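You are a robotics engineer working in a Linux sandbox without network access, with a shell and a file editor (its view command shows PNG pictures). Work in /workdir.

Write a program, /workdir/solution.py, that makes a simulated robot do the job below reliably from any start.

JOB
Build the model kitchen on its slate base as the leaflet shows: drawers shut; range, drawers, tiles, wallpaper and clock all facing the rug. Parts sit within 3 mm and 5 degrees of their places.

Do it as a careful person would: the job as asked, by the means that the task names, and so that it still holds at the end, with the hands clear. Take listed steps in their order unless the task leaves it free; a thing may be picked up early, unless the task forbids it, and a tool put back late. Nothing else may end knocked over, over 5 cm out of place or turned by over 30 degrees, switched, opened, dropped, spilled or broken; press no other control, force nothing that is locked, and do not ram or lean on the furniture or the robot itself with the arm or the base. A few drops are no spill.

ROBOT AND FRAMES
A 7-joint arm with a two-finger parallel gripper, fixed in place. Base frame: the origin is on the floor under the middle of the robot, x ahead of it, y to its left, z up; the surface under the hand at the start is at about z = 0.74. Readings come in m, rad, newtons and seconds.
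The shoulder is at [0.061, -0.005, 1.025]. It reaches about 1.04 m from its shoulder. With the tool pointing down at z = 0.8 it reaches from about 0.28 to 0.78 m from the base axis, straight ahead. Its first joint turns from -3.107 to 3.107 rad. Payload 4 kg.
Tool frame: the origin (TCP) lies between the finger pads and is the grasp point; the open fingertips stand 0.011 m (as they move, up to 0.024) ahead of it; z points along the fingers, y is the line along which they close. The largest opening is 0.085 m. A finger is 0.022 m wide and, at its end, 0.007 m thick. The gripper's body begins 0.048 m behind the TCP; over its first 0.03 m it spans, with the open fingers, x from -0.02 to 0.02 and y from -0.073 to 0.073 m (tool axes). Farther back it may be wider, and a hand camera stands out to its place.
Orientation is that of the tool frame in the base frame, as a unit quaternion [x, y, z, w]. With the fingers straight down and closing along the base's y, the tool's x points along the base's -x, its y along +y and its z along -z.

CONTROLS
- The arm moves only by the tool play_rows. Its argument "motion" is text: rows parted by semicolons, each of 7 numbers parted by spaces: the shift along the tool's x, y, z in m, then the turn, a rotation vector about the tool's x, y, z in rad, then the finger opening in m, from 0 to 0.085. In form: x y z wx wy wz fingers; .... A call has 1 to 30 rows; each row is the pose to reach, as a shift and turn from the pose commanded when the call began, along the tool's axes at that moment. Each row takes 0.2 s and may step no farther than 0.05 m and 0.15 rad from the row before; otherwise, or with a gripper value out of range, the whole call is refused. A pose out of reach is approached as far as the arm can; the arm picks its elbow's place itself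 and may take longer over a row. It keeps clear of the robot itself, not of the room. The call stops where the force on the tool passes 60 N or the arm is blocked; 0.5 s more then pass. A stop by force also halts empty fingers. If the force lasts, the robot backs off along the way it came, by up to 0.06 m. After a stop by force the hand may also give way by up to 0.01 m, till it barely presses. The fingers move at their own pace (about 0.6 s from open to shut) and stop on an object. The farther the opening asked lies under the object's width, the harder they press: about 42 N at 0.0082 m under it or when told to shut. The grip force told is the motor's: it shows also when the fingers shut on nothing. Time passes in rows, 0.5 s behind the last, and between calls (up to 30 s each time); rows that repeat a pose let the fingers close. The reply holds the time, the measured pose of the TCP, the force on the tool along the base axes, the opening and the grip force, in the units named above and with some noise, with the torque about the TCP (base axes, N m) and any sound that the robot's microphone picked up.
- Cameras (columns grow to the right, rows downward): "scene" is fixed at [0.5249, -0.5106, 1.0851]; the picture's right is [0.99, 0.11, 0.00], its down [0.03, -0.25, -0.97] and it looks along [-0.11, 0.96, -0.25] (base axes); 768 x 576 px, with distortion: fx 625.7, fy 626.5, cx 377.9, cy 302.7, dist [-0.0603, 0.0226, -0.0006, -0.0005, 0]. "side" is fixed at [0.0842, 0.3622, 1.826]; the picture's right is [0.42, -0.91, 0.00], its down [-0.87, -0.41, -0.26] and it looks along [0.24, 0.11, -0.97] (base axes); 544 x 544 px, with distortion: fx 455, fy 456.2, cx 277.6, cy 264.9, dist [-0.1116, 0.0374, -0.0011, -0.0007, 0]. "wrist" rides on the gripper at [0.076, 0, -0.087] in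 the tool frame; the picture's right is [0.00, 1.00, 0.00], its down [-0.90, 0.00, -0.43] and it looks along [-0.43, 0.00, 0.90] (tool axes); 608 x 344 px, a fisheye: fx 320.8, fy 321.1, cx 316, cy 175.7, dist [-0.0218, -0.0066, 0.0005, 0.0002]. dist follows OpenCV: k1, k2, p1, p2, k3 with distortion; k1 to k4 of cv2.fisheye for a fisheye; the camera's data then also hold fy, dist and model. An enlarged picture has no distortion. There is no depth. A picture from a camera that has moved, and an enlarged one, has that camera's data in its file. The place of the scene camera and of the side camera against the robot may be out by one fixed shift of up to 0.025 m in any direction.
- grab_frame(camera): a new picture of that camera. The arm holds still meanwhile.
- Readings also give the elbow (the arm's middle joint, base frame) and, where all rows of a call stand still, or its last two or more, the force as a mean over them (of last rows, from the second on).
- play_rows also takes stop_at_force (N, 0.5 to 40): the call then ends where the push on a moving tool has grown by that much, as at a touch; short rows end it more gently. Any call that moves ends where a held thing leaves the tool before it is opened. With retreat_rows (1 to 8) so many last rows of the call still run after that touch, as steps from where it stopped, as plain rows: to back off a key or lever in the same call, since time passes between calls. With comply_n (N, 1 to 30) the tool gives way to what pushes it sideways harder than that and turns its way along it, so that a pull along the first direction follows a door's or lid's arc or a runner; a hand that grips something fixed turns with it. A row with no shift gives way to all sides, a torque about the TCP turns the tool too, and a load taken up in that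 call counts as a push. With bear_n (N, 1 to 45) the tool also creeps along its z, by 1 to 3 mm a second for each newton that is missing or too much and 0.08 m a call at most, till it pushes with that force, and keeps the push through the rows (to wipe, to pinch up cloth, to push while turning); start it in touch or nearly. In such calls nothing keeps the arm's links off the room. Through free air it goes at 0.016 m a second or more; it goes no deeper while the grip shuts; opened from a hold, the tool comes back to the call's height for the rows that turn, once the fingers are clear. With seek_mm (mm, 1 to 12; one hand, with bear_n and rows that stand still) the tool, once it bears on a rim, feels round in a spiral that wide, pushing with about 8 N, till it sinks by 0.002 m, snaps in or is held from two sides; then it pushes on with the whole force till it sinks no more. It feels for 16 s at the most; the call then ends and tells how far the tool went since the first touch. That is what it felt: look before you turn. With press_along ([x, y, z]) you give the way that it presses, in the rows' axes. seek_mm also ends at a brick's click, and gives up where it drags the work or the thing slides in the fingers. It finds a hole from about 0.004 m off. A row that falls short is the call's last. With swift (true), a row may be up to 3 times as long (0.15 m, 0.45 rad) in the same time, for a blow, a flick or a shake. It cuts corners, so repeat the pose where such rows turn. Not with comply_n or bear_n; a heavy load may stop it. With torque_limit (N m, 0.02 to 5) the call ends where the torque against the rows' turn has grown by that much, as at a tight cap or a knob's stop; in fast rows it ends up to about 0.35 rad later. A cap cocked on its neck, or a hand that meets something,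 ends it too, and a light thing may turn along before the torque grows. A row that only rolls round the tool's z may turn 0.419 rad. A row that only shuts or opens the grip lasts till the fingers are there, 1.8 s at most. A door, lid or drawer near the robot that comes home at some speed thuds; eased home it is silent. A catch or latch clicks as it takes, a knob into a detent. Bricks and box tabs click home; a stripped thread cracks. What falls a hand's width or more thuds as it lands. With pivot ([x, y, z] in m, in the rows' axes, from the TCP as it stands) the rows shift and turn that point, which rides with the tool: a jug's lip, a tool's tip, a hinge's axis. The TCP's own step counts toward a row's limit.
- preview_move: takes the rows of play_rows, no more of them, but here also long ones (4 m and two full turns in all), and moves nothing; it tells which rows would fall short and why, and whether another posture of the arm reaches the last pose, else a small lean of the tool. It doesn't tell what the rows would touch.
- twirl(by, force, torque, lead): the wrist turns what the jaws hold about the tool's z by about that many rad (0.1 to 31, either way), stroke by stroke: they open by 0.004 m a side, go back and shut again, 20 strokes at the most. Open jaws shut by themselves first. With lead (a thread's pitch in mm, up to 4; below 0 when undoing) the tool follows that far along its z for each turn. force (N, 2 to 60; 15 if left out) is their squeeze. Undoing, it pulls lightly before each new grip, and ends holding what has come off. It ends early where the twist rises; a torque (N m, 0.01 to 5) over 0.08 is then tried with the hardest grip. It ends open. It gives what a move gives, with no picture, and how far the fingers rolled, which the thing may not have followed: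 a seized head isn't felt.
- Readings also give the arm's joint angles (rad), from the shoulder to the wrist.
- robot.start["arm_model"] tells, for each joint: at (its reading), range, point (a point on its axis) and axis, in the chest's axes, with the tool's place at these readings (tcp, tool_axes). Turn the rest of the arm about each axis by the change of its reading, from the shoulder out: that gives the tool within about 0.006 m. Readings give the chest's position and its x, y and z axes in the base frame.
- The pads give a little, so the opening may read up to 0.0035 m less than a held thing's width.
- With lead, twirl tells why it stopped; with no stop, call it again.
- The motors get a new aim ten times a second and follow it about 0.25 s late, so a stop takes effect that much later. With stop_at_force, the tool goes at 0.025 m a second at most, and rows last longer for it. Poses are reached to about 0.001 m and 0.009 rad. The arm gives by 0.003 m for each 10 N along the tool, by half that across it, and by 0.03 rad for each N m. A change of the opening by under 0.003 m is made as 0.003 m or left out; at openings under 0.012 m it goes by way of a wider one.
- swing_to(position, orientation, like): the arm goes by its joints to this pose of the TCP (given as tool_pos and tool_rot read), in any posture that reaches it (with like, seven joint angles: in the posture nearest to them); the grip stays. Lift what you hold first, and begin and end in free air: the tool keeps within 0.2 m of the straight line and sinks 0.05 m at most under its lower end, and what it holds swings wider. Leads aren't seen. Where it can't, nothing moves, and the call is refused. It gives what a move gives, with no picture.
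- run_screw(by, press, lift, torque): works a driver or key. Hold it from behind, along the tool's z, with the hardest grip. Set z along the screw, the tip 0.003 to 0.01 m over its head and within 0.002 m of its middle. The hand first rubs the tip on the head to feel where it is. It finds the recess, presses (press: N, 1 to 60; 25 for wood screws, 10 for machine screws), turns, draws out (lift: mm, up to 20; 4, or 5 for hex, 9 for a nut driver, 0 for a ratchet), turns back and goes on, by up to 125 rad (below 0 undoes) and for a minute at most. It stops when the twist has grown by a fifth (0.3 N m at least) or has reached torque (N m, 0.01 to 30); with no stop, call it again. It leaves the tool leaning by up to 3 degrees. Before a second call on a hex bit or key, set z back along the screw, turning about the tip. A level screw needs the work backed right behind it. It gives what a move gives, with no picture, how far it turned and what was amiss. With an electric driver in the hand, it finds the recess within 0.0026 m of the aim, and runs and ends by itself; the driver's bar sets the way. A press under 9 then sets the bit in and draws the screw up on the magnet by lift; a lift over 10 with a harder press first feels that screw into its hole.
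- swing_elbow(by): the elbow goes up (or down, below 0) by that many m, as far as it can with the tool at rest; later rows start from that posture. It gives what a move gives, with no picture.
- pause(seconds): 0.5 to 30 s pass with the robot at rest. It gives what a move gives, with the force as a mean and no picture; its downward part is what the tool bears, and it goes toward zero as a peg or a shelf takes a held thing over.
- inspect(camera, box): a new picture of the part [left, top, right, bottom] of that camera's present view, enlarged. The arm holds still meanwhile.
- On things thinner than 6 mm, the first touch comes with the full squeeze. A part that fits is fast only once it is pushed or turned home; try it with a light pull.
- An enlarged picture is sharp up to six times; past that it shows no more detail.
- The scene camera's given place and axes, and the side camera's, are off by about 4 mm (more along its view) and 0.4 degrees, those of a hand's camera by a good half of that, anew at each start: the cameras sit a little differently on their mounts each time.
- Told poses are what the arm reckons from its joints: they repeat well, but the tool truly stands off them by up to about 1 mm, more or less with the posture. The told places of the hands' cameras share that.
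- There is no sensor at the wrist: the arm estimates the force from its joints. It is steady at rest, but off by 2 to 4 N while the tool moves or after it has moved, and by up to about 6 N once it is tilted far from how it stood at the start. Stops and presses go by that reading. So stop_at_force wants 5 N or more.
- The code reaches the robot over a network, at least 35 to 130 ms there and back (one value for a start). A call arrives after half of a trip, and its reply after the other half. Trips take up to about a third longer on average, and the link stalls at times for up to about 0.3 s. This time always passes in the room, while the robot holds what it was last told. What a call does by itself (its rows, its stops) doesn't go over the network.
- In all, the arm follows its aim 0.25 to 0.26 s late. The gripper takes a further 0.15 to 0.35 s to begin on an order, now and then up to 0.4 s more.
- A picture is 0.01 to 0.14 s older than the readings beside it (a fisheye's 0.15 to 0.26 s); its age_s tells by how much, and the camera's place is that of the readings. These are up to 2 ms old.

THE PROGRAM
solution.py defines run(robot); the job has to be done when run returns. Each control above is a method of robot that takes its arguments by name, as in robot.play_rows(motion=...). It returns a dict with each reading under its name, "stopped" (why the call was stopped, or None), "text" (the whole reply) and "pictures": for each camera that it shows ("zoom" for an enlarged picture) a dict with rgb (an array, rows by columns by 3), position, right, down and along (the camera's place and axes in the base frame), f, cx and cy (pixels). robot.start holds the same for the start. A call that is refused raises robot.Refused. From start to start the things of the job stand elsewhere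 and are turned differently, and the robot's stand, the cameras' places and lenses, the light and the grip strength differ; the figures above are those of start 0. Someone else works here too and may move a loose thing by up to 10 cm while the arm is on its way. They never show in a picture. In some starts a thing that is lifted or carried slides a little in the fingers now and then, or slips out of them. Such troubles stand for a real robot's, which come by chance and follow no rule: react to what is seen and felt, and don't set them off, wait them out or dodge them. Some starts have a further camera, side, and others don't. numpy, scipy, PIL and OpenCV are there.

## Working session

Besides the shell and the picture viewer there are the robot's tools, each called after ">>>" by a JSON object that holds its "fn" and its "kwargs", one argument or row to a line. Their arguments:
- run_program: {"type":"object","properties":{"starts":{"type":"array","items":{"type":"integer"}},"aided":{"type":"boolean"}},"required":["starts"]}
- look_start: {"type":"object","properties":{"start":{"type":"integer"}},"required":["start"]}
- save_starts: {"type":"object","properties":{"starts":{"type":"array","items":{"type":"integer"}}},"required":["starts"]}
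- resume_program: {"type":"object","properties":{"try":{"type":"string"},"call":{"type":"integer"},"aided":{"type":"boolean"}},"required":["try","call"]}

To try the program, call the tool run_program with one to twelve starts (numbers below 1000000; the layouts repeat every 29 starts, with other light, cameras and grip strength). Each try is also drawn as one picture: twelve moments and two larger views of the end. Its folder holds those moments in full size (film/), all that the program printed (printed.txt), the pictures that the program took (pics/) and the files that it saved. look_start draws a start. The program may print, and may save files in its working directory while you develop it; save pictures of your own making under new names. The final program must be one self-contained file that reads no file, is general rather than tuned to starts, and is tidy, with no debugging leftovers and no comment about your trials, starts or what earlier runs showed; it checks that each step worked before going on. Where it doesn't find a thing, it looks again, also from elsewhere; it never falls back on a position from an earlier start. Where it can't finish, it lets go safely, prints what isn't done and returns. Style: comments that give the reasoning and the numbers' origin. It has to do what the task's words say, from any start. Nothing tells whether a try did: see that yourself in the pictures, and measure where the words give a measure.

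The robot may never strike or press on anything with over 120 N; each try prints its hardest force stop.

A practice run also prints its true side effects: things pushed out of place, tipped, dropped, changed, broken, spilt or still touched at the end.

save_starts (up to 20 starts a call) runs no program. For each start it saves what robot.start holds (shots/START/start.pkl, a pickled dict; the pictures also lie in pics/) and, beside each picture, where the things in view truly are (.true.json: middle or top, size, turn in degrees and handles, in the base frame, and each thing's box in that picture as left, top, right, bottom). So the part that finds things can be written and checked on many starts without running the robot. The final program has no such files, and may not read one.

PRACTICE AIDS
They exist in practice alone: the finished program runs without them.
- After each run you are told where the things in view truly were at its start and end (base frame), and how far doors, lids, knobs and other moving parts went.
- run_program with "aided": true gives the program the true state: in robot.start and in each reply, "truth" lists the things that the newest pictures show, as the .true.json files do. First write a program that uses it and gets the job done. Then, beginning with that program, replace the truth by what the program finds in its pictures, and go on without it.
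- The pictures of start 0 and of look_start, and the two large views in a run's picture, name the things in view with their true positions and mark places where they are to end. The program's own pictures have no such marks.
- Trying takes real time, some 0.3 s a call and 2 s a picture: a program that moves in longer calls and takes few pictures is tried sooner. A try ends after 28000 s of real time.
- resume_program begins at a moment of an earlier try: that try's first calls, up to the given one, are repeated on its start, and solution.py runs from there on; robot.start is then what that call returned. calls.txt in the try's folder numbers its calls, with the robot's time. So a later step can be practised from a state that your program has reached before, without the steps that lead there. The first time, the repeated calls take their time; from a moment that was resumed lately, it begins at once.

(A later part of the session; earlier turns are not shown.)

>>> {"fn": "run_program", "kwargs": {
  "starts": [1000,1001,1002,1003,1004,1005,1006,1007,1008,1009]
}}

```text
start 1000: the program ran to its end; ended at 2476 s after 1692 calls; force stops 0; side effects: none; picture: runs/057_start1000/film.png
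truly, at the start (base frame, m): model range middle [0.251, 0.666, 0.778], turned -47.0 degrees; model hotplate lid middle [0.074, 0.661, 0.746], turned 110.0 degrees; model hotplate lid middle [0.163, 0.64, 0.746], turned 121.0 degrees; model scone board middle [0.663, 0.326, 0.749], turned -92.0 degrees; model unit carcass middle [0.173, 0.79, 0.776], turned -129.0 degrees; model worktop middle [0.112, 0.728, 0.744], turned 148.0 degrees; model drawer middle [0.377, 0.269, 0.749], turned 14.0 degrees; model drawer middle [0.44, 0.215, 0.749], turned 125.0 degrees; model drawer middle [0.605, 0.107, 0.749], turned 109.0 degrees; model unit carcass middle [0.291, 0.348, 0.776], turned 155.0 degrees; model worktop middle [0.195, 0.55, 0.744], turned -79.0 degrees; model drawer middle [0.503, 0.267, 0.749], turned -74.0 degrees; model drawer middle [0.725, 0.248, 0.749], turned 127.0 degrees; model drawer middle [0.611, 0.248, 0.749], turned -52.0 degrees; model tile panel middle [0.322, 0.735, 0.81], turned -60.0 degrees; model wallpaper wall middle [0.361, 0.757, 0.843], turned -60.0 degrees
truly, at the end (base frame, m): model range middle [0.406, 0.449, 0.8], turned -45.0 degrees; model hotplate lid middle [0.41, 0.444, 0.84], turned 110.0 degrees; model hotplate lid middle [0.438, 0.417, 0.84], turned 166.0 degrees; model scone board middle [0.376, 0.479, 0.843], turned -1.0 degrees; model unit carcass middle [0.476, 0.381, 0.798], turned -45.0 degrees; model worktop middle [0.474, 0.379, 0.835], turned 135.0 degrees; model drawer middle [0.336, 0.515, 0.799], turned -45.0 degrees; model drawer middle [0.473, 0.378, 0.819], turned -45.0 degrees; model drawer middle [0.473, 0.378, 0.799], turned -45.0 degrees; model unit carcass middle [0.339, 0.518, 0.798], turned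 -45.0 degrees; model worktop middle [0.337, 0.517, 0.835], turned -45.0 degrees; model drawer middle [0.473, 0.378, 0.78], turned -45.0 degrees; model drawer middle [0.336, 0.515, 0.819], turned -45.0 degrees; model drawer middle [0.335, 0.514, 0.78], turned -45.0 degrees; model tile panel middle [0.428, 0.469, 0.81], turned -45.0 degrees; model wallpaper wall middle [0.441, 0.484, 0.843], turned -45.0 degrees
Built in: carcass (1 of 20).
Built in: carcass (2 of 20).
Built in: drawer (3 of 20).
Built in: drawer (4 of 20).
Built in: drawer (5 of 20).
Built in: drawer (6 of 20).
Built in: drawer (7 of 20).
Built in: drawer (8 of 20).
Built in: worktop (9 of 20).
Built in: worktop (10 of 20).
Built in: range (11 of 20).
Built in: scone board (12 of 20).
Built in: hotplate lid (13 of 20).
Built in: hotplate lid (14 of 20).
Built in: tile panel (15 of 20).
Setback: the arm stopped (stopped in row 7: the held thing left the tool; the commanded pose is now the measured one).
Built in: mantel (16 of 20).
Built in: plant (17 of 20).
Built in: vase (18 of 20).
Built in: clock (19 of 20).
Built in: wallpaper wall (20 of 20).
The kitchen is built, and all its parts were measured in their places.

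start 1001: the program ran to its end; ended at 2679 s after 1807 calls; force stops 0; side effects: none; picture: runs/057_start1001/film.png
truly, at the start (base frame, m): model range middle [0.501, 0.61, 0.778], turned 164.0 degrees; model hotplate lid middle [0.256, 0.331, 0.746], turned -137.0 degrees; model hotplate lid middle [0.197, 0.348, 0.746], turned -22.0 degrees; model scone board middle [0.679, 0.203, 0.749], turned 141.0 degrees; model unit carcass middle [0.23, 0.569, 0.776], turned -24.0 degrees; model worktop middle [0.16, 0.425, 0.744], turned 68.0 degrees; model drawer middle [0.539, 0.041, 0.749], turned 26.0 degrees; model drawer middle [0.651, -0.11, 0.749], turned -101.0 degrees; model drawer middle [0.721, 0.092, 0.749], turned 51.0 degrees; model unit carcass middle [0.319, 0.357, 0.776], turned -37.0 degrees; model worktop middle [0.276, 0.441, 0.744], turned -99.0 degrees; model drawer middle [0.388, 0.123, 0.749], turned -99.0 degrees; model drawer middle [0.652, 0.131, 0.749], turned 64.0 degrees; model drawer middle [0.703, -0.011, 0.749], turned 29.0 degrees; model tile panel middle [0.368, 0.489, 0.81], turned -54.0 degrees; model wallpaper wall middle [0.404, 0.515, 0.843], turned -54.0 degrees
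truly, at the end (base frame, m): model range middle [0.477, 0.235, 0.8], turned -44.0 degrees; model hotplate lid middle [0.481, 0.231, 0.84], turned -167.0 degrees; model hotplate lid middle [0.508, 0.204, 0.84], turned -112.0 degrees; model scone board middle [0.447, 0.265, 0.843], turned 95.0 degrees; model unit carcass middle [0.547, 0.169, 0.798], turned -45.0 degrees; model worktop middle [0.544, 0.168, 0.835], turned -45.0 degrees; model drawer middle [0.407, 0.303, 0.799], turned -45.0 degrees; model drawer middle [0.407, 0.303, 0.78], turned -45.0 degrees; model drawer middle [0.544, 0.166, 0.819], turned -45.0 degrees; model unit carcass middle [0.41, 0.306, 0.798], turned -45.0 degrees; model worktop middle [0.408, 0.304, 0.835], turned -45.0 degrees; model drawer middle [0.407, 0.303, 0.819], turned -45.0 degrees; model drawer middle [0.543, 0.166, 0.799], turned -45.0 degrees; model drawer middle [0.544, 0.166, 0.78], turned -45.0 degrees; model tile panel middle [0.498, 0.258, 0.81], turned -45.0 degrees; model wallpaper wall middle [0.512, 0.272, 0.843], turned -45.0 degrees
Built in: carcass (1 of 20).
Built in: carcass (2 of 20).
Setback: the drawer has been moved.
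Built in: drawer (3 of 20).
Built in: drawer (4 of 20).
Built in: drawer (5 of 20).
Built in: drawer (6 of 20).
Built in: drawer (7 of 20).
Built in: drawer (8 of 20).
Built in: worktop (9 of 20).
Built in: worktop (10 of 20).
Built in: range (11 of 20).
Built in: scone board (12 of 20).
Built in: hotplate lid (13 of 20).
Built in: hotplate lid (14 of 20).
Built in: tile panel (15 of 20).
Built in: mantel (16 of 20).
Built in: plant (17 of 20).
Built in: vase (18 of 20).
Built in: clock (19 of 20).
Built in: wallpaper wall (20 of 20).
The kitchen is built, and all its parts were measured in their places.

start 1002: the program ran to its end; ended at 2810 s after 1855 calls; force stops 0; side effects: none; picture: runs/057_start1002/film.png
truly, at the start (base frame, m): model range middle [0.234, 0.692, 0.778], turned -44.0 degrees; model hotplate lid middle [-0.014, 0.677, 0.746], turned -121.0 degrees; model hotplate lid middle [0.113, 0.742, 0.746], turned -94.0 degrees; model scone board middle [0.663, 0.209, 0.749], turned -62.0 degrees; model unit carcass middle [0.187, 0.601, 0.776], turned -53.0 degrees; model worktop middle [0.044, 0.614, 0.744], turned 88.0 degrees; model drawer middle [0.471, 0.304, 0.749], turned 145.0 degrees; model drawer middle [0.33, 0.312, 0.749], turned -177.0 degrees; model drawer middle [0.544, 0.389, 0.749], turned 83.0 degrees; model unit carcass middle [0.24, 0.402, 0.776], turned 56.0 degrees; model worktop middle [0.181, 0.463, 0.744], turned -143.0 degrees; model drawer middle [0.55, 0.122, 0.749], turned 167.0 degrees; model drawer middle [0.512, 0.213, 0.749], turned 23.0 degrees; model drawer middle [0.687, 0.347, 0.749], turned -64.0 degrees; model tile panel middle [0.241, 0.786, 0.81], turned -41.0 degrees;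 model wallpaper wall middle [0.271, 0.819, 0.843], turned -41.0 degrees
truly, at the end (base frame, m): model range middle [0.37, 0.483, 0.8], turned -45.0 degrees; model hotplate lid middle [0.375, 0.479, 0.84], turned -121.0 degrees; model hotplate lid middle [0.402, 0.451, 0.84], turned -64.0 degrees; model scone board middle [0.341, 0.513, 0.843], turned 44.0 degrees; model unit carcass middle [0.304, 0.554, 0.798], turned -45.0 degrees; model worktop middle [0.302, 0.552, 0.835], turned -45.0 degrees; model drawer middle [0.438, 0.413, 0.799], turned -45.0 degrees; model drawer middle [0.437, 0.413, 0.819], turned -45.0 degrees; model drawer middle [0.437, 0.413, 0.78], turned -44.0 degrees; model unit carcass middle [0.441, 0.416, 0.798], turned -45.0 degrees; model worktop middle [0.439, 0.415, 0.835], turned 135.0 degrees; model drawer middle [0.3, 0.55, 0.819], turned -45.0 degrees; model drawer middle [0.3, 0.551, 0.799], turned -45.0 degrees; model drawer middle [0.3, 0.55, 0.78], turned -45.0 degrees; model tile panel middle [0.393, 0.504, 0.81], turned -45.0 degrees; model wallpaper wall middle [0.406, 0.519, 0.843], turned -45.0 degrees
Built in: carcass (1 of 20).
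Built in: carcass (2 of 20).
Built in: drawer (3 of 20).
Built in: drawer (4 of 20).
Built in: drawer (5 of 20).
Setback: the arm stopped (stopped in row 5: the held thing left the tool; the commanded pose is now the measured one).
Setback: the drawer has been moved.
Built in: drawer (6 of 20).
Built in: drawer (7 of 20).
Built in: drawer (8 of 20).
Setback: the worktop has slipped out of the fingers.
Setback: the arm stopped (stopped in row 1: the held thing left the tool; the commanded pose is now the measured one).
Built in: worktop (9 of 20).
Setback: the arm stopped (stopped in row 6: the held thing left the tool; the commanded pose is now the measured one).
Built in: worktop (10 of 20).
Built in: range (11 of 20).
Built in: scone board (12 of 20).
Built in: hotplate lid (13 of 20).
Built in: hotplate lid (14 of 20).
Built in: tile panel (15 of 20).
Built in: mantel (16 of 20).
Built in: plant (17 of 20).
Built in: vase (18 of 20).
Built in: clock (19 of 20).
Built in: wallpaper wall (20 of 20).
The kitchen is built, and all its parts were measured in their places.

start 1003: the program ran to its end; ended at 2473 s after 1723 calls; force stops 0; side effects: none; picture: runs/057_start1003/film.png
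truly, at the start (base frame, m): model range middle [0.141, 0.641, 0.778], turned -56.0 degrees; model hotplate lid middle [-0.039, 0.716, 0.746], turned -61.0 degrees; model hotplate lid middle [0.049, 0.738, 0.746], turned -105.0 degrees; model scone board middle [0.537, 0.317, 0.749], turned 46.0 degrees; model unit carcass middle [0.065, 0.576, 0.776], turned -18.0 degrees; model worktop middle [-0.03, 0.542, 0.744], turned -29.0 degrees; model drawer middle [0.196, 0.319, 0.749], turned -51.0 degrees; model drawer middle [0.333, 0.249, 0.749], turned -33.0 degrees; model drawer middle [0.45, 0.223, 0.749], turned -63.0 degrees; model unit carcass middle [0.12, 0.383, 0.776], turned -42.0 degrees; model worktop middle [0.064, 0.456, 0.744], turned -37.0 degrees; model drawer middle [0.393, 0.115, 0.749], turned -67.0 degrees; model drawer middle [0.529, 0.163, 0.749], turned -111.0 degrees; model drawer middle [0.428, 0.323, 0.749], turned 68.0 degrees; model tile panel middle [0.162, 0.752, 0.81], turned -56.0 degrees; model wallpaper wall middle [0.199, 0.777, 0.843], turned -56.0 degrees
truly, at the end (base frame, m): model range middle [0.264, 0.449, 0.8], turned -45.0 degrees; model hotplate lid middle [0.296, 0.416, 0.84], turned -61.0 degrees; model hotplate lid middle [0.269, 0.444, 0.84], turned -90.0 degrees; model scone board middle [0.235, 0.478, 0.843], turned -179.0 degrees; model unit carcass middle [0.198, 0.518, 0.798], turned -45.0 degrees; model worktop middle [0.333, 0.38, 0.835], turned -45.0 degrees; model drawer middle [0.331, 0.379, 0.819], turned -45.0 degrees; model drawer middle [0.195, 0.515, 0.819], turned -45.0 degrees; model drawer middle [0.195, 0.515, 0.78], turned -45.0 degrees; model unit carcass middle [0.334, 0.381, 0.798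], turned -45.0 degrees; model worktop middle [0.196, 0.517, 0.835], turned -45.0 degrees; model drawer middle [0.331, 0.379, 0.799], turned -45.0 degrees; model drawer middle [0.194, 0.516, 0.799], turned -45.0 degrees; model drawer middle [0.331, 0.378, 0.78], turned -45.0 degrees; model tile panel middle [0.286, 0.469, 0.81], turned -45.0 degrees; model wallpaper wall middle [0.3, 0.484, 0.843], turned -45.0 degrees
Built in: carcass (1 of 20).
Built in: carcass (2 of 20).
Built in: drawer (3 of 20).
Built in: drawer (4 of 20).
Built in: drawer (5 of 20).
Built in: drawer (6 of 20).
Built in: drawer (7 of 20).
Built in: drawer (8 of 20).
Built in: worktop (9 of 20).
Built in: worktop (10 of 20).
Built in: range (11 of 20).
Built in: scone board (12 of 20).
Built in: hotplate lid (13 of 20).
Built in: hotplate lid (14 of 20).
Built in: tile panel (15 of 20).
Built in: mantel (16 of 20).
Built in: plant (17 of 20).
Built in: vase (18 of 20).
Built in: clock (19 of 20).
Built in: wallpaper wall (20 of 20).
The kitchen is built, and all its parts were measured in their places.

start 1004: the program ran to its end; ended at 2847 s after 1911 calls; force stops 0; side effects: none; picture: runs/057_start1004/film.png
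truly, at the start (base frame, m): model range middle [0.201, 0.646, 0.778], turned -69.0 degrees; model hotplate lid middle [0.127, 0.727, 0.746], turned -146.0 degrees; model hotplate lid middle [0.037, 0.493, 0.746], turned 121.0 degrees; model scone board middle [0.6, 0.328, 0.749], turned -129.0 degrees; model unit carcass middle [0.109, 0.591, 0.776], turned -148.0 degrees; model worktop middle [0.013, 0.646, 0.744], turned -12.0 degrees; model drawer middle [0.289, 0.271, 0.749], turned -57.0 degrees; model drawer middle [0.497, 0.209, 0.749], turned -74.0 degrees; model drawer middle [0.53, 0.105, 0.749], turned -76.0 degrees; model unit carcass middle [0.115, 0.469, 0.776], turned -74.0 degrees; model worktop middle [0.201, 0.376, 0.744], turned -176.0 degrees; model drawer middle [0.403, 0.242, 0.749], turned 142.0 degrees; model drawer middle [0.518, 0.35, 0.749], turned 72.0 degrees; model drawer middle [0.586, 0.401, 0.749], turned -142.0 degrees; model tile panel middle [0.265, 0.747, 0.81], turned -52.0 degrees; model wallpaper wall middle [0.3, 0.775, 0.843], turned -52.0 degrees
truly, at the end (base frame, m): model range middle [0.335, 0.448, 0.8], turned -45.0 degrees; model hotplate lid middle [0.367, 0.417, 0.84], turned -116.0 degrees; model hotplate lid middle [0.339, 0.444, 0.84], turned 122.0 degrees; model scone board middle [0.305, 0.478, 0.843], turned -39.0 degrees; model unit carcass middle [0.405, 0.381, 0.798], turned -45.0 degrees; model worktop middle [0.267, 0.517, 0.835], turned -45.0 degrees; model drawer middle [0.265, 0.515, 0.819], turned -45.0 degrees; model drawer middle [0.265, 0.516, 0.799], turned -45.0 degrees; model drawer middle [0.265, 0.515, 0.78], turned -45.0 degrees; model unit carcass middle [0.268, 0.518, 0.798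], turned -45.0 degrees; model worktop middle [0.403, 0.38, 0.835], turned 135.0 degrees; model drawer middle [0.402, 0.378, 0.78], turned -45.0 degrees; model drawer middle [0.402, 0.379, 0.799], turned -45.0 degrees; model drawer middle [0.402, 0.378, 0.819], turned -45.0 degrees; model tile panel middle [0.357, 0.469, 0.81], turned -45.0 degrees; model wallpaper wall middle [0.371, 0.483, 0.843], turned -45.0 degrees
Built in: carcass (1 of 20).
Built in: carcass (2 of 20).
Built in: drawer (3 of 20).
Built in: drawer (4 of 20).
Built in: drawer (5 of 20).
Built in: drawer (6 of 20).
Built in: drawer (7 of 20).
Built in: drawer (8 of 20).
Setback: the arm stopped (stopped in row 1: the held thing left the tool; the commanded pose is now the measured one).
Built in: worktop (9 of 20).
Setback: the arm stopped (stopped in row 3: the held thing left the tool; the commanded pose is now the measured one).
Built in: worktop (10 of 20).
Built in: range (11 of 20).
Built in: scone board (12 of 20).
Built in: hotplate lid (13 of 20).
Built in: hotplate lid (14 of 20).
Built in: tile panel (15 of 20).
Built in: mantel (16 of 20).
Built in: plant (17 of 20).
Built in: vase (18 of 20).
Built in: clock (19 of 20).
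Setback: the arm stopped (stopped in row 6: the held thing left the tool; the commanded pose is now the measured one).
Setback: the arm stopped (short of its aim).
Built in: wallpaper wall (20 of 20).
The kitchen is built, and all its parts were measured in their places.

start 1005: the program ran to its end; ended at 3078 s after 1918 calls; force stops 0; side effects: none; picture: runs/057_start1005/film.png
truly, at the start (base frame, m): model range middle [0.072, 0.557, 0.778], turned 101.0 degrees; model hotplate lid middle [0.3, 0.737, 0.746], turned -32.0 degrees; model hotplate lid middle [0.09, 0.754, 0.746], turned 1.0 degrees; model scone board middle [0.472, 0.29, 0.749], turned 110.0 degrees; model unit carcass middle [0.002, 0.673, 0.776], turned 124.0 degrees; model worktop middle [-0.084, 0.613, 0.744], turned -116.0 degrees; model drawer middle [0.511, 0.139, 0.749], turned -18.0 degrees; model drawer middle [0.529, 0.36, 0.749], turned -64.0 degrees; model drawer middle [0.603, 0.303, 0.749], turned -75.0 degrees; model unit carcass middle [0.047, 0.432, 0.776], turned 48.0 degrees; model worktop middle [0.133, 0.36, 0.744], turned -147.0 degrees; model drawer middle [0.432, 0.068, 0.749], turned 64.0 degrees; model drawer middle [0.29, 0.217, 0.749], turned 50.0 degrees; model drawer middle [0.537, 0.242, 0.749], turned -45.0 degrees; model tile panel middle [0.198, 0.653, 0.81], turned -47.0 degrees; model wallpaper wall middle [0.231, 0.683, 0.843], turned -47.0 degrees
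truly, at the end (base frame, m): model range middle [0.3, 0.412, 0.8], turned -45.0 degrees; model hotplate lid middle [0.332, 0.381, 0.84], turned -47.0 degrees; model hotplate lid middle [0.305, 0.408, 0.84], turned -134.0 degrees; model scone board middle [0.27, 0.442, 0.843], turned -160.0 degrees; model unit carcass middle [0.37, 0.346, 0.798], turned -45.0 degrees; model worktop middle [0.369, 0.344, 0.835], turned 135.0 degrees; model drawer middle [0.23, 0.479, 0.799], turned -45.0 degrees; model drawer middle [0.367, 0.343, 0.799], turned -45.0 degrees; model drawer middle [0.366, 0.344, 0.78], turned -45.0 degrees; model unit carcass middle [0.233, 0.483, 0.798], turned -45.0 degrees; model worktop middle [0.231, 0.481, 0.835], turned 135.0 degrees; model drawer middle [0.23, 0.479, 0.819], turned -45.0 degrees; model drawer middle [0.367, 0.343, 0.819], turned -45.0 degrees; model drawer middle [0.23, 0.48, 0.78], turned -45.0 degrees; model tile panel middle [0.321, 0.434, 0.81], turned -45.0 degrees; model wallpaper wall middle [0.335, 0.449, 0.843], turned -45.0 degrees
Built in: carcass (1 of 20).
Built in: carcass (2 of 20).
Built in: drawer (3 of 20).
Built in: drawer (4 of 20).
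Built in: drawer (5 of 20).
Built in: drawer (6 of 20).
Built in: drawer (7 of 20).
Built in: drawer (8 of 20).
Built in: worktop (9 of 20).
Built in: worktop (10 of 20).
Setback: the range has been moved.
Built in: range (11 of 20).
Built in: scone board (12 of 20).
Built in: hotplate lid (13 of 20).
Built in: hotplate lid (14 of 20).
Built in: tile panel (15 of 20).
Built in: mantel (16 of 20).
Built in: plant (17 of 20).
Built in: vase (18 of 20).
Built in: clock (19 of 20).
Built in: wallpaper wall (20 of 20).
The kitchen is built, and all its parts were measured in their places.

start 1006: the program ran to its end; ended at 2432 s after 1745 calls; force stops 0; side effects: none; picture: runs/057_start1006/film.png
truly, at the start (base frame, m): model range middle [0.172, 0.525, 0.778], turned 3.0 degrees; model hotplate lid middle [0.075, 0.431, 0.746], turned 166.0 degrees; model hotplate lid middle [0.271, 0.784, 0.746], turned 36.0 degrees; model scone board middle [0.574, 0.216, 0.749], turned -140.0 degrees; model unit carcass middle [0.43, 0.692, 0.776], turned 155.0 degrees; model worktop middle [0.04, 0.575, 0.744], turned 2.0 degrees; model drawer middle [0.307, 0.203, 0.749], turned -173.0 degrees; model drawer middle [0.427, 0.166, 0.749], turned 65.0 degrees; model drawer middle [0.499, 0.262, 0.749], turned -20.0 degrees; model unit carcass middle [0.09, 0.669, 0.776], turned -108.0 degrees; model worktop middle [0.144, 0.367, 0.744], turned -48.0 degrees; model drawer middle [0.453, 0.045, 0.749], turned 152.0 degrees; model drawer middle [0.75, 0.23, 0.749], turned -132.0 degrees; model drawer middle [0.65, 0.225, 0.749], turned 142.0 degrees; model tile panel middle [0.25, 0.611, 0.81], turned -45.0 degrees; model wallpaper wall middle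 [0.282, 0.642, 0.843], turned -45.0 degrees
truly, at the end (base frame, m): model range middle [0.335, 0.377, 0.8], turned -45.0 degrees; model hotplate lid middle [0.34, 0.373, 0.84], turned 167.0 degrees; model hotplate lid middle [0.367, 0.344, 0.84], turned -157.0 degrees; model scone board middle [0.306, 0.406, 0.843], turned -65.0 degrees; model unit carcass middle [0.405, 0.31, 0.798], turned -45.0 degrees; model worktop middle [0.266, 0.446, 0.835], turned -45.0 degrees; model drawer middle [0.402, 0.308, 0.799], turned -45.0 degrees; model drawer middle [0.265, 0.445, 0.799], turned -45.0 degrees; model drawer middle [0.265, 0.445, 0.78], turned -45.0 degrees; model unit carcass middle [0.268, 0.448, 0.798], turned -45.0 degrees; model worktop middle [0.404, 0.309, 0.835], turned -45.0 degrees; model drawer middle [0.265, 0.445, 0.819], turned -45.0 degrees; model drawer middle [0.402, 0.308, 0.819], turned -45.0 degrees; model drawer middle [0.402, 0.308, 0.78], turned -45.0 degrees; model tile panel middle [0.357, 0.399, 0.81], turned -45.0 degrees; model wallpaper wall middle [0.37, 0.414, 0.843], turned -45.0 degrees
Built in: carcass (1 of 20).
Built in: carcass (2 of 20).
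Built in: drawer (3 of 20).
Built in: drawer (4 of 20).
Built in: drawer (5 of 20).
Built in: drawer (6 of 20).
Built in: drawer (7 of 20).
Built in: drawer (8 of 20).
Built in: worktop (9 of 20).
Built in: worktop (10 of 20).
Built in: range (11 of 20).
Built in: scone board (12 of 20).
Built in: hotplate lid (13 of 20).
Built in: hotplate lid (14 of 20).
Built in: tile panel (15 of 20).
Built in: mantel (16 of 20).
Built in: plant (17 of 20).
Built in: vase (18 of 20).
Built in: clock (19 of 20).
Built in: wallpaper wall (20 of 20).
The kitchen is built, and all its parts were measured in their places.

start 1007: the program ran to its end; ended at 2342 s after 1742 calls; force stops 0; side effects: none; picture: runs/057_start1007/film.png
truly, at the start (base frame, m): model range middle [0.5, 0.543, 0.778], turned -82.0 degrees; model hotplate lid middle [0.345, 0.619, 0.746], turned 19.0 degrees; model hotplate lid middle [0.466, 0.699, 0.746], turned -7.0 degrees; model scone board middle [0.525, 0.032, 0.749], turned -14.0 degrees; model unit carcass middle [0.417, 0.6, 0.776], turned -111.0 degrees; model worktop middle [0.295, 0.247, 0.744], turned 114.0 degrees; model drawer middle [0.323, 0.045, 0.749], turned -96.0 degrees; model drawer middle [0.431, 0.082, 0.749], turned -107.0 degrees; model drawer middle [0.303, 0.363, 0.749], turned -74.0 degrees; model unit carcass middle [0.401, 0.488, 0.776], turned -91.0 degrees; model worktop middle [0.315, 0.495, 0.744], turned 29.0 degrees; model drawer middle [0.338, -0.066, 0.749], turned 110.0 degrees; model drawer middle [0.674, -0.092, 0.749], turned 180.0 degrees; model drawer middle [0.547, -0.051, 0.749], turned -78.0 degrees; model tile panel middle [0.604, 0.546, 0.81], turned -67.0 degrees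; model wallpaper wall middle [0.645, 0.564, 0.843], turned -67.0 degrees
truly, at the end (base frame, m): model range middle [0.454, 0.28, 0.8], turned -90.0 degrees; model hotplate lid middle [0.454, 0.273, 0.84], turned 5.0 degrees; model hotplate lid middle [0.454, 0.234, 0.84], turned 8.0 degrees; model scone board middle [0.454, 0.322, 0.843], turned 62.0 degrees; model unit carcass middle [0.456, 0.184, 0.798], turned -90.0 degrees; model worktop middle [0.454, 0.183, 0.835], turned 90.0 degrees; model drawer middle [0.452, 0.376, 0.819], turned -90.0 degrees; model drawer middle [0.452, 0.184, 0.819], turned -90.0 degrees; model drawer middle [0.452, 0.376, 0.799], turned -90.0 degrees; model unit carcass middle [0.456, 0.377, 0.798], turned -90.0 degrees; model worktop middle [0.454, 0.377, 0.835], turned -90.0 degrees; model drawer middle [0.451, 0.183, 0.78], turned -90.0 degrees; model drawer middle [0.452, 0.184, 0.799], turned -90.0 degrees; model drawer middle [0.452, 0.377, 0.78], turned -90.0 degrees; model tile panel middle [0.484, 0.279, 0.81], turned -90.0 degrees; model wallpaper wall middle [0.504, 0.28, 0.843], turned -90.0 degrees
Built in: carcass (1 of 20).
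Built in: carcass (2 of 20).
Built in: drawer (3 of 20).
Built in: drawer (4 of 20).
Built in: drawer (5 of 20).
Setback: the drawer has been moved.
Built in: drawer (6 of 20).
Built in: drawer (7 of 20).
Built in: drawer (8 of 20).
Built in: worktop (9 of 20).
Built in: worktop (10 of 20).
Built in: range (11 of 20).
Built in: scone board (12 of 20).
Built in: hotplate lid (13 of 20).
Built in: hotplate lid (14 of 20).
Built in: tile panel (15 of 20).
Built in: mantel (16 of 20).
Built in: plant (17 of 20).
Built in: vase (18 of 20).
Built in: clock (19 of 20).
Setback: the wallpaper wall is not in the fingers.
Built in: wallpaper wall (20 of 20).
The kitchen is built, and all its parts were measured in their places.

start 1008: the program ran to its end; ended at 2662 s after 1813 calls; force stops 0; side effects: none; picture: runs/057_start1008/film.png
truly, at the start (base frame, m): model range middle [0.13, 0.694, 0.778], turned -49.0 degrees; model hotplate lid middle [0.06, 0.789, 0.746], turned -74.0 degrees; model hotplate lid middle [-0.006, 0.752, 0.746], turned -54.0 degrees; model scone board middle [0.289, 0.286, 0.749], turned 85.0 degrees; model unit carcass middle [0.064, 0.65, 0.776], turned -141.0 degrees; model worktop middle [0.09, 0.485, 0.744], turned 155.0 degrees; model drawer middle [0.447, 0.188, 0.749], turned 122.0 degrees; model drawer middle [0.194, 0.371, 0.749], turned -83.0 degrees; model drawer middle [0.665, 0.286, 0.749], turned -21.0 degrees; model unit carcass middle [0.11, 0.579, 0.776], turned -38.0 degrees; model worktop middle [-0.045, 0.622, 0.744], turned -30.0 degrees; model drawer middle [0.56, 0.225, 0.749], turned -43.0 degrees; model drawer middle [0.399, 0.262, 0.749], turned 52.0 degrees; model drawer middle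 [0.479, 0.37, 0.749], turned -17.0 degrees; model tile panel middle [0.215, 0.765, 0.81], turned -42.0 degrees; model wallpaper wall middle [0.245, 0.798, 0.843], turned -42.0 degrees
truly, at the end (base frame, m): model range middle [0.3, 0.484, 0.8], turned -45.0 degrees; model hotplate lid middle [0.332, 0.452, 0.84], turned -44.0 degrees; model hotplate lid middle [0.305, 0.48, 0.84], turned -54.0 degrees; model scone board middle [0.27, 0.513, 0.843], turned 145.0 degrees; model unit carcass middle [0.37, 0.416, 0.798], turned -45.0 degrees; model worktop middle [0.231, 0.552, 0.835], turned 134.0 degrees; model drawer middle [0.367, 0.414, 0.819], turned -45.0 degrees; model drawer middle [0.23, 0.55, 0.819], turned -45.0 degrees; model drawer middle [0.367, 0.414, 0.78], turned -45.0 degrees; model unit carcass middle [0.233, 0.554, 0.798], turned -45.0 degrees; model worktop middle [0.369, 0.415, 0.835], turned -45.0 degrees; model drawer middle [0.23, 0.55, 0.78], turned -45.0 degrees; model drawer middle [0.367, 0.413, 0.799], turned -45.0 degrees; model drawer middle [0.23, 0.551, 0.799], turned -45.0 degrees; model tile panel middle [0.322, 0.504, 0.81], turned -45.0 degrees; model wallpaper wall middle [0.335, 0.519, 0.843], turned -45.0 degrees
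Built in: carcass (1 of 20).
Setback: the arm stopped (stopped in row 7: the held thing left the tool; the commanded pose is now the measured one).
Setback: the carcass did not stay where it was put.
Built in: carcass (2 of 20).
Built in: drawer (3 of 20).
Built in: drawer (4 of 20).
Built in: drawer (5 of 20).
Built in: drawer (6 of 20).
Built in: drawer (7 of 20).
Built in: drawer (8 of 20).
Built in: worktop (9 of 20).
Built in: worktop (10 of 20).
Built in: range (11 of 20).
Built in: scone board (12 of 20).
Built in: hotplate lid (13 of 20).
Built in: hotplate lid (14 of 20).
Built in: tile panel (15 of 20).
Built in: mantel (16 of 20).
Built in: plant (17 of 20).
Built in: vase (18 of 20).
Built in: clock (19 of 20).
Built in: wallpaper wall (20 of 20).
The kitchen is built, and all its parts were measured in their places.

start 1009: the program ran to its end; ended at 4127 s after 2461 calls; force stops 0; side effects: none; picture: runs/057_start1009/film.png
truly, at the start (base frame, m): model range middle [0.295, 0.383, 0.778], turned 25.0 degrees; model hotplate lid middle [0.181, 0.322, 0.746], turned -123.0 degrees; model hotplate lid middle [0.273, 0.518, 0.746], turned 83.0 degrees; model scone board middle [0.581, 0.035, 0.749], turned -31.0 degrees; model unit carcass middle [0.574, 0.6, 0.776], turned -144.0 degrees; model worktop middle [0.365, 0.144, 0.744], turned -142.0 degrees; model drawer middle [0.606, -0.1, 0.749], turned 44.0 degrees; model drawer middle [0.483, 0.029, 0.749], turned 170.0 degrees; model drawer middle [0.682, 0.125, 0.749], turned 59.0 degrees; model unit carcass middle [0.281, 0.241, 0.776], turned 51.0 degrees; model worktop middle [0.177, 0.477, 0.744], turned 133.0 degrees; model drawer middle [0.551, -0.049,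 0.749], turned -24.0 degrees; model drawer middle [0.814, 0.044, 0.749], turned 95.0 degrees; model drawer middle [0.663, 0.005, 0.749], turned -50.0 degrees; model tile panel middle [0.392, 0.504, 0.81], turned -34.0 degrees; model wallpaper wall middle [0.417, 0.541, 0.843], turned -34.0 degrees
truly, at the end (base frame, m): model range middle [0.474, 0.237, 0.8], turned -46.0 degrees; model hotplate lid middle [0.478, 0.233, 0.84], turned 146.0 degrees; model hotplate lid middle [0.506, 0.205, 0.84], turned -130.0 degrees; model scone board middle [0.445, 0.267, 0.843], turned -62.0 degrees; model unit carcass middle [0.543, 0.169, 0.798], turned -46.0 degrees; model worktop middle [0.542, 0.167, 0.835], turned 134.0 degrees; model drawer middle [0.54, 0.165, 0.78], turned -46.0 degrees; model drawer middle [0.405, 0.305, 0.799], turned -46.0 degrees; model drawer middle [0.405, 0.305, 0.819], turned -46.0 degrees; model unit carcass middle [0.408, 0.307, 0.798], turned -46.0 degrees; model worktop middle [0.406, 0.306, 0.835], turned 134.0 degrees; model drawer middle [0.54, 0.166, 0.799], turned -46.0 degrees; model drawer middle [0.54, 0.167, 0.819], turned -46.0 degrees; model drawer middle [0.404, 0.305, 0.78], turned -45.0 degrees; model tile panel middle [0.496, 0.258, 0.81], turned -46.0 degrees; model wallpaper wall middle [0.415, 0.539, 0.843], turned -34.0 degrees
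Built in: carcass (1 of 20).
Built in: carcass (2 of 20).
Built in: drawer (3 of 20).
Built in: drawer (4 of 20).
Built in: drawer (5 of 20).
Built in: drawer (6 of 20).
Built in: drawer (7 of 20).
Setback: the drawer does not show in the fingers.
Setback: the drawer has been let down as it hung.
Setback: the arm stopped (short of its aim).
Setback: the drawer has been let down as it hung.
Built in: drawer (8 of 20).
Built in: worktop (9 of 20).
Built in: worktop (10 of 20).
Setback: the range has been moved.
Built in: range (11 of 20).
Setback: the scone board has been moved.
Built in: scone board (12 of 20).
Built in: hotplate lid (13 of 20).
Built in: hotplate lid (14 of 20).
Built in: tile panel (15 of 20).
Setback: the arm stopped (stopped in row 9: the held thing left the tool; the commanded pose is now the measured one).
Built in: mantel (16 of 20).
Built in: plant (17 of 20).
Built in: vase (18 of 20).
Built in: clock (19 of 20).
Setback: no way to take the drawer.
Built in: drawer (7 of 20).
Setback: the worktop has been nudged.
Built in: worktop (9 of 20).
Setback: the worktop has been nudged.
Setback: the worktop has been nudged.
Setback: the worktop has been nudged.
Setback: the worktop has been nudged.
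Setback: the worktop has been nudged.
Setback: the worktop has been nudged.
Setback: the worktop has been nudged.
Setback: the worktop has been nudged.
Setback: the worktop has been nudged.
Setback: the worktop has been nudged.
Not finished: the worktop has been nudged. Not built in: worktop, wallpaper wall.
```

```bash
cd /workdir; ls runs/057_start1000/ runs/057_start1000/film; ls runs/057_start1000/pics | tail -4; cat > dev/ends.py <<'E'
# montage of the last survey's view of the mantel in each run of a batch
import sys,glob,os,cv2,numpy as np
ims=[]
for d in sorted(glob.glob(f'/workdir/runs/{sys.argv[1]}_start*')):
    P=sorted(glob.glob(d+'/pics/*_zoom.png'),key=lambda f:int(os.path.basename(f).split('_')[0]))
    for k in map(int,sys.argv[2:] or (-3,-2)):
        im=cv2.resize(cv2.imread(P[k]),(300,300),interpolation=cv2.INTER_AREA); cv2.putText(im,d.split('start')[-1],(4,18),0,.6,(0,0,255),2); ims.append(im)
while len(ims)%4: ims.append(0*ims[0])
cv2.imwrite('/workdir/view/a.png',np.vstack([np.hstack(ims[i:i+4]) for i in range(0,len(ims),4)]))
E
python3 dev/ends.py 057
```

```text
runs/057_start1000/:
calls.txt
film
film.png
pics
printed.txt
solution.py

runs/057_start1000/film:
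00_0s.png
01_54s.png
02_137s.png
03_217s.png
04_358s.png
05_668s.png
06_823s.png
07_1125s.png
08_1388s.png
09_1706s.png
10_2331s.png
11_2476s.png
995_zoom.json
995_zoom.png
997_zoom.json
997_zoom.png
```

View /workdir/view/a.png

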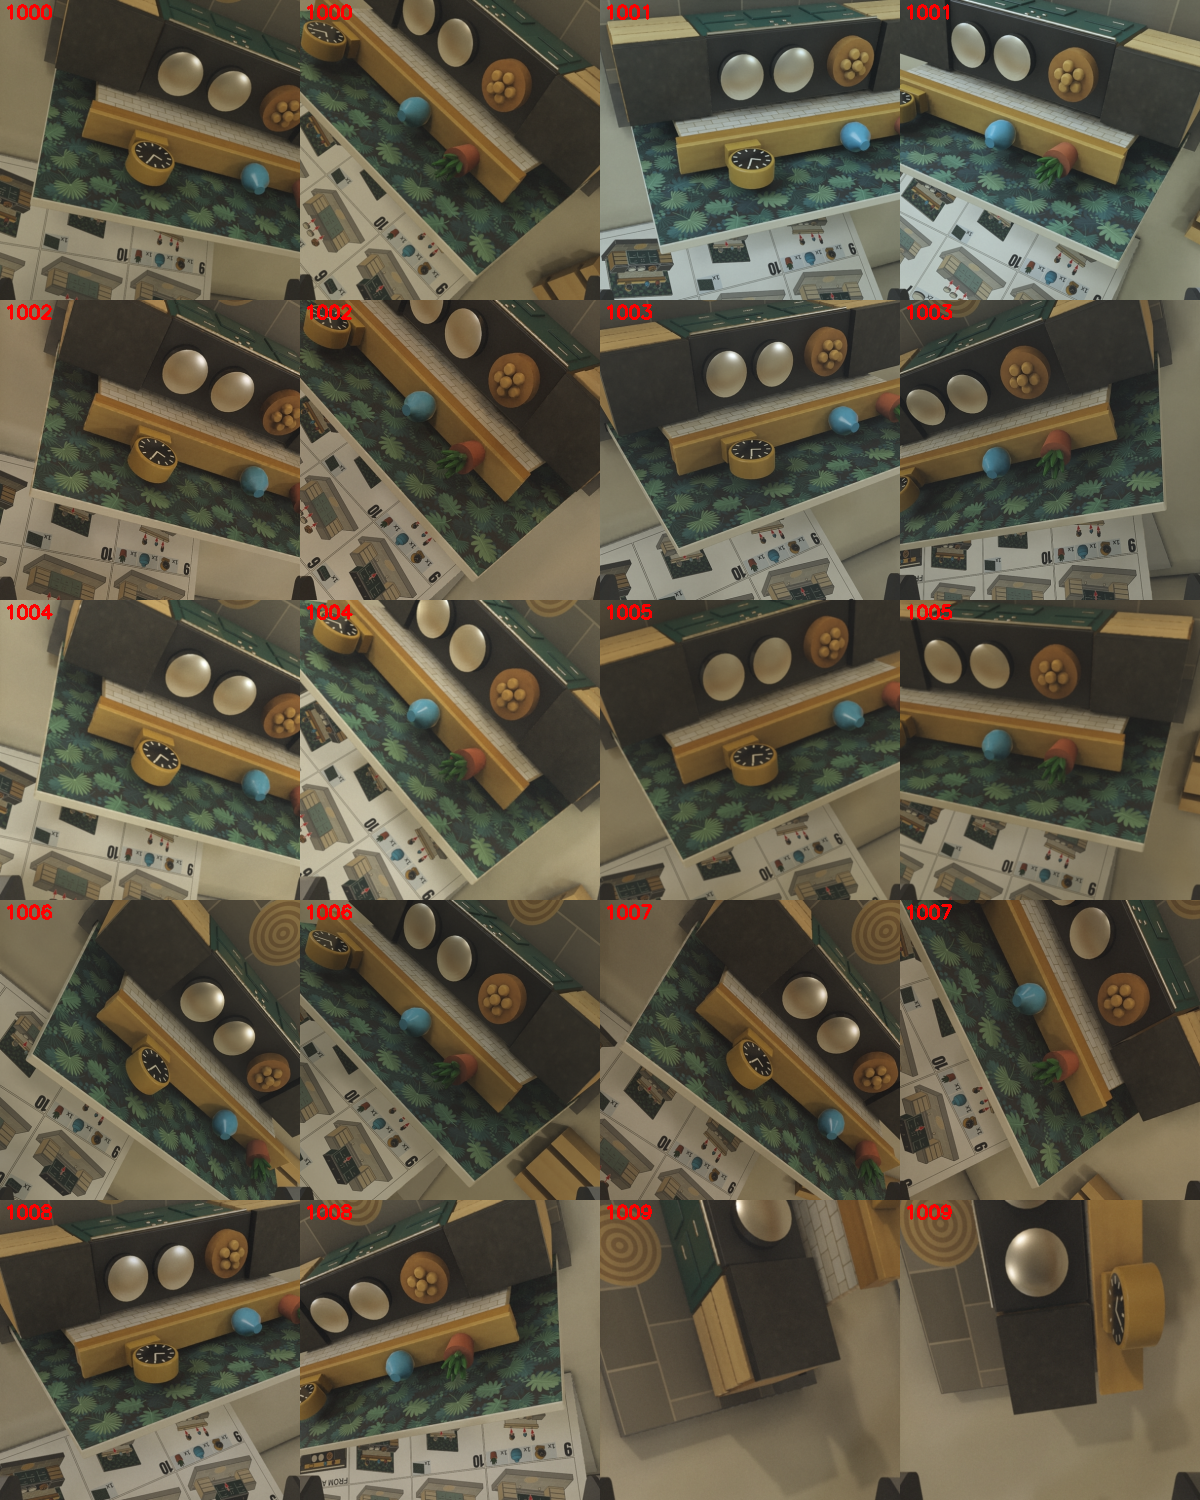

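```bash
cd /workdir; sed -n 1,100p src/j_build.py; sed -n '/def seat/,$p' src/j_build.py
```

```text
# ---------------------------------------------------------------- the leaflet's steps

class Place(NamedTuple):
    kind: Kind
    T: np.ndarray  # in the base's frame
    on: object  # the number of the place that it rests on; None for the base
    sink: float  # how far pegs or a slot take it in


def leaflet_places():
    places = []

    def add(kind, on, x, y, z, sink):
        places.append(Place(kind, (np.eye(4) if on is None else places[on].T) @ flat(x * MM, y * MM, z * MM), on, sink * MM))
        return len(places) - 1

    carcasses = [add(CARCASS, None, x, PEG_ROW + 2.3, 0, 7) for x in (-97, 97)]
    for carcass, shelf in itertools.product(carcasses, (9.1, 28.6, 48.1)):
        add(DRAWER, carcass, 0, -4, shelf, 43)
    for carcass in carcasses:
        add(WORKTOP, carcass, 0, -2.3, 68.6, 4.4)
    stove = add(RANGE, None, 0, PEG_ROW, 0, 7)
    for kind, x in ((SCONES, -42), (LID, 6.2), (LID, 45.2)):
        add(kind, stove, x, 0.2, 71.5, 5.3)
    tiles = add(TILES, None, 0, TILE_SLOT, -16, 16)
    mantel = add(MANTEL, tiles, 0, 0, 122, 8)
    for kind, x, sink in ((PLANT, -64.9, 5.4), (VASE, -19.7, 5.4), (CLOCK, 60.2, 4.9)):
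        add(kind, mantel, x, 0, 17.3, sink)
    add(WALL, None, 0, WALL_SLOT, -17.5, 17.5)
    return places


PLACES = leaflet_places()
NEAR_ENOUGH = 2.4 * MM, 4 * DEG  # the job allows 3 mm and 5 degrees; the rest is for the error of measuring
PEG_PLAY = 0.3 * MM  # the holes are 0.5 mm wider than the pegs on each side
DRAWER_PLAY = 1.3 * MM  # between a drawer's sides and the shelf above
PEG_TRIES = np.vstack([np.zeros((1, 3)), lathe([(1.4 * MM, 0)], sides=6)[[0, 3, 1, 4, 2, 5]]])  # a peg's point finds a hole 1.3 mm off
PUSHING_TILTS = np.array([30, 24, 18, 14]) * DEG  # the fingertips lead; at under 11 degrees the knuckles would
PUSHING_GAP = 0.02  # they push at two points
DRAWER_FRONT = np.array([0, DRAWER.shape.lo[1], DRAWER.shape.middle[2]])


class Fitter(Handler):
    """Puts parts on their pegs and drawers into their carcasses."""

    def part_at(self, number):
        return self.base if number is None else next((thing for thing in self.world.things if thing.place == number), None)

    def target(self, place):
        """Where the part is to go: with what it rests on, but using the pegs' play so that errors do not add up."""
        ideal = self.base.T @ place.T
        if place.on is None:
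            return ideal
        actual = self.part_at(place.on).T @ inv(PLACES[place.on].T) @ place.T
        return moved(actual, np.clip((ideal - actual)[:3, 3] / 2, -PEG_PLAY, PEG_PLAY) * [1, 1, 0] * (place.kind not in (DRAWER, MANTEL)))

    def shift(self, thing, T):
        """Notes a new pose of a thing, and of all that is built on it."""
        for number, place in enumerate(PLACES):
            if self.part_at(number) and self.part_at(place.on) is thing:
                self.shift(self.part_at(number), T @ inv(thing.T) @ self.part_at(number).T)
        thing.T = T

    def built(self):
        return [self.part_at(number) for number in range(len(PLACES)) if self.part_at(number)]

    def fit_model(self, views, reaches=CLOSE_FIT):
        """Measures the base together with the parts that show from above and sit firmly on it."""
        firm = [thing for thing in self.built() if thing.kind in (WORKTOP, RANGE, SCONES, LID)]
        riders, others = [(thing.shape, inv(self.base.T) @ thing.T) for thing in firm], self.world.bodies(self.base, *firm)
        fit = refine(BASE.shape, self.base.T, views, reaches, level_slack(self.base.T, 2 * MM, 0.01), others, riders, BLUR)
        log(f"  model#{len(SAVED) - 1} {fit.share:.2f} {fit.length / MM:.0f}", (fit.T[:3, 3] - self.base.T[:3, 3]) / MM, f"{yaw_of(fit.T @ inv(self.base.T)) / DEG:.1f}")  # DEV
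        return fit

    def loose(self, *kinds):
        return [thing for thing in self.world.things if thing.kind in kinds and thing.place is None]

    def plan_for(self, thing, source, place, world=None):
        target, ups, world = self.target(place), [source[2, :3], EZ], world or self.world
        if place.kind is not DRAWER:
            return plan_move(world, thing, source, target, grasps(thing.kind, ups))
        # The camera has to be over the drawer's back, or else the drawer hides the carcass from it.
        out, options = -target[:3, 1], [grasp for grasp in grasps(DRAWER, ups, pinches=PINCHES[DRAWER][:1]) if grasp.G[1, 0] > 0]
        for depth in (0.029, 0.023):  # the hand lets go of it half way in
            way = np.vstack([np.outer(np.linspace(0, depth + 0.012, 4), out), STRAIGHT_UP[1:] + out * (depth + 0.012)])
            plan = plan_move(world, thing, source, moved(target, out * (place.sink - depth)), options, way)
            if plan:
                return plan
        return None

    def plan_stage(self, thing, place):
        """A move to a free spot that leaves the thing as nearly upright as can be, and handy for the next move."""
        kind, up = thing.kind, thing.T[2, :3]

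        def handy(T):
            if T[2, 2] > 0.9:
                return place is None or self.plan_for(thing, T, place)
            rests = [rest for rest in kind.rests if rest[2, 2] > T[2, 2] + 0.5]
    def seat(self, place, plan):
        thing, seat = self.held, inv(self.target(place)) @ plan.target
        self.arm.tag = "seat"  # DEV
        heights = list(place.sink + np.array([0.025, 0.01, 0.004]))
        if place.kind is RANGE:  # it goes down between the worktops with 2 mm to spare, so it is lined up above them
            heights[:1] = CARCASS.shape.hi[2] + np.array([0.025, 0.012, -0.02])
        self.approach(place, seat, np.outer(heights, EZ))
        target = self.target(place) @ seat
        # A round part can creep up the pads until their tips touch down first; it then drops the rest of the way.
        proud = lowest([(thing.shape, target)]) - lowest([(hand(self.arm.opening), target @ inv(self.hold))]) + TIP_CLEARANCE
        proud = np.clip(proud, 0, place.sink - 2 * MM)
        self.feel_in(moved(target, EZ * proud), place.sink - proud, PEG_TRIES)
        self.release(plan.release)
        self.withdraw(thing, target)
        thing.T = thing.T @ inv(seat)
        if apart(thing.T, self.target(place))[0] > NEAR_ENOUGH[0]:
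            raise Lost(thing, "stands beside its place", True)

    def slide_in(self, place, plan):
        drawer, carcass, out = self.held, self.part_at(place.on), -self.target(place)[:3, 1]
        depth = place.sink - apart(self.target(place), plan.target)[0]
        mouth = flat(0, -place.sink, DRAWER_PLAY / 2)
        self.arm.tag = "drawer"  # DEV
        self.approach(place, mouth, [out * 0.012 + EZ * 0.04, out * 0.012 + EZ * 0.015, out * 0.005])
        # A carcass tips too easily for the arm to feel it, so the camera watches it after each short step.
        for inside in (0.003, 0.009, depth):
            T = self.target(place) @ mouth @ flat(0, inside, 0)
            self.steer(T, stride=0.004, stop_at_force=TOUCH)
            fit = self.fit(carcass, [self.view_of(carcass)])
            log("  inside", round(inside, 3), self.error(T) @ T[:3, :3] / MM, self.arm.force)  # DEV
            if fit.share < SEEN or apart(fit.T, carcass.T)[0] > 1.2 * MM or self.error(T) @ out > 1.5 * MM:
                raise Trouble("the drawer caught on the carcass")
        self.release(plan.release)
        self.way_back = []
        self.move([moved(self.arm.aim, out * 0.025)])
        self.push_shut(drawer, place)

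    def pusher(self, drawer, shut):
        """The tool's pose on a drawer for pushing it shut: leaning, with the pads' upper corners on the middle of its front."""
        out, roll = -shut[:3, 1], np.pi * (shut[:3, 0] @ self.arm.aim[:3, 1] < 0)
        for tilt in PUSHING_TILTS:
            z = turn(EX * tilt) @ -EZ
            G = pose(DRAWER_FRONT - fingertip(PUSHING_GAP) * z - PAD_WIDTH / 2 * np.cross(EX, z), np.c_[np.cross(EX, z), EX, z] @ turn(EZ * roll))
            way = [moved(drawer.T @ G, out * 0.012), moved(shut @ G, out * 0.003), moved(shut @ G, out * 0.03 + EZ * 0.06)]
            # Leaning brings the wrist towards the shoulder, and at 0.25 m from it the elbow is at its stop.
            if min(np.linalg.norm(apply(T, EZ * -HAND) - SHOULDER) for T in way) > 0.275:
                if self.world.clearance([(hand(PUSHING_GAP), T) for T in way], 2 * MM, [drawer]) > MM:
                    return G
        raise Trouble("no way to push the drawer shut")

    def push_shut(self, drawer, place):
        carcass, shut = self.part_at(place.on), self.target(place)
        self.arm.grip, out, G = PUSHING_GAP, -shut[:3, 1], self.pusher(drawer, shut)
        self.move([moved(drawer.T @ G, out * 0.012)])
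        if self.fit(drawer, [self.view_of(carcass, 0.03)]).share < SEEN:
            raise Lost(drawer, "has not stayed in the carcass", True)
        # The last 6 mm go by position: the base would slide at 6 N, before a stop could take effect.
        self.enter(moved(shut @ G, out * 0.006), stride=0.005, stop_at_force=TOUCH)
        self.enter(moved(shut @ G, out * -0.3 * MM), stride=0.002, pressing=True)
        self.arm.pause()
        log("  pushed", (inv(shut) @ self.arm.tool - G)[:3, 3] / MM, round(np.arccos(-G[2, 2]) / DEG), self.arm.force)  # DEV
        drawer.T, views, self.way_back = shut, [], []
        for shift in (out * 0.015, out * 0.015 + EZ * 0.06):
            self.move([moved(self.arm.aim, shift)])
            views.append(self.view_of(carcass))
        self.shift(carcass, self.fit(carcass, views).T)
        drawer.T = self.fit(drawer, views).T
```

```bash
cd /workdir; cp dev/sol_std.py solution.py; cat solution.py; grep -n "" runs/057_start1009/calls.txt | sed -n '1,2p;2000,2002p' | cut -c1-200
```

```text
exec(open('/workdir/dev/head.py').read())
def run(robot):
    b=Builder(Counted(robot)); ROBOT.append(b)
    try:
        b.take_stock(); compare(b); checkpoint(b,'stock'); del SAVED[:]
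        b.build_all(); log('DONE')
    except BaseException: log(traceback.format_exc())
    try: b.let_go()
    except Exception: log(traceback.format_exc())
    log('CPU',round(time.process_time())); dump(b)
1:1 1.3 s play_rows
2:2 9.0 s swing_to
2000:2000 3030.4 s play_rows
2001:2001 3031.3 s play_rows
2002:2002 3032.5 s swing_elbow
```

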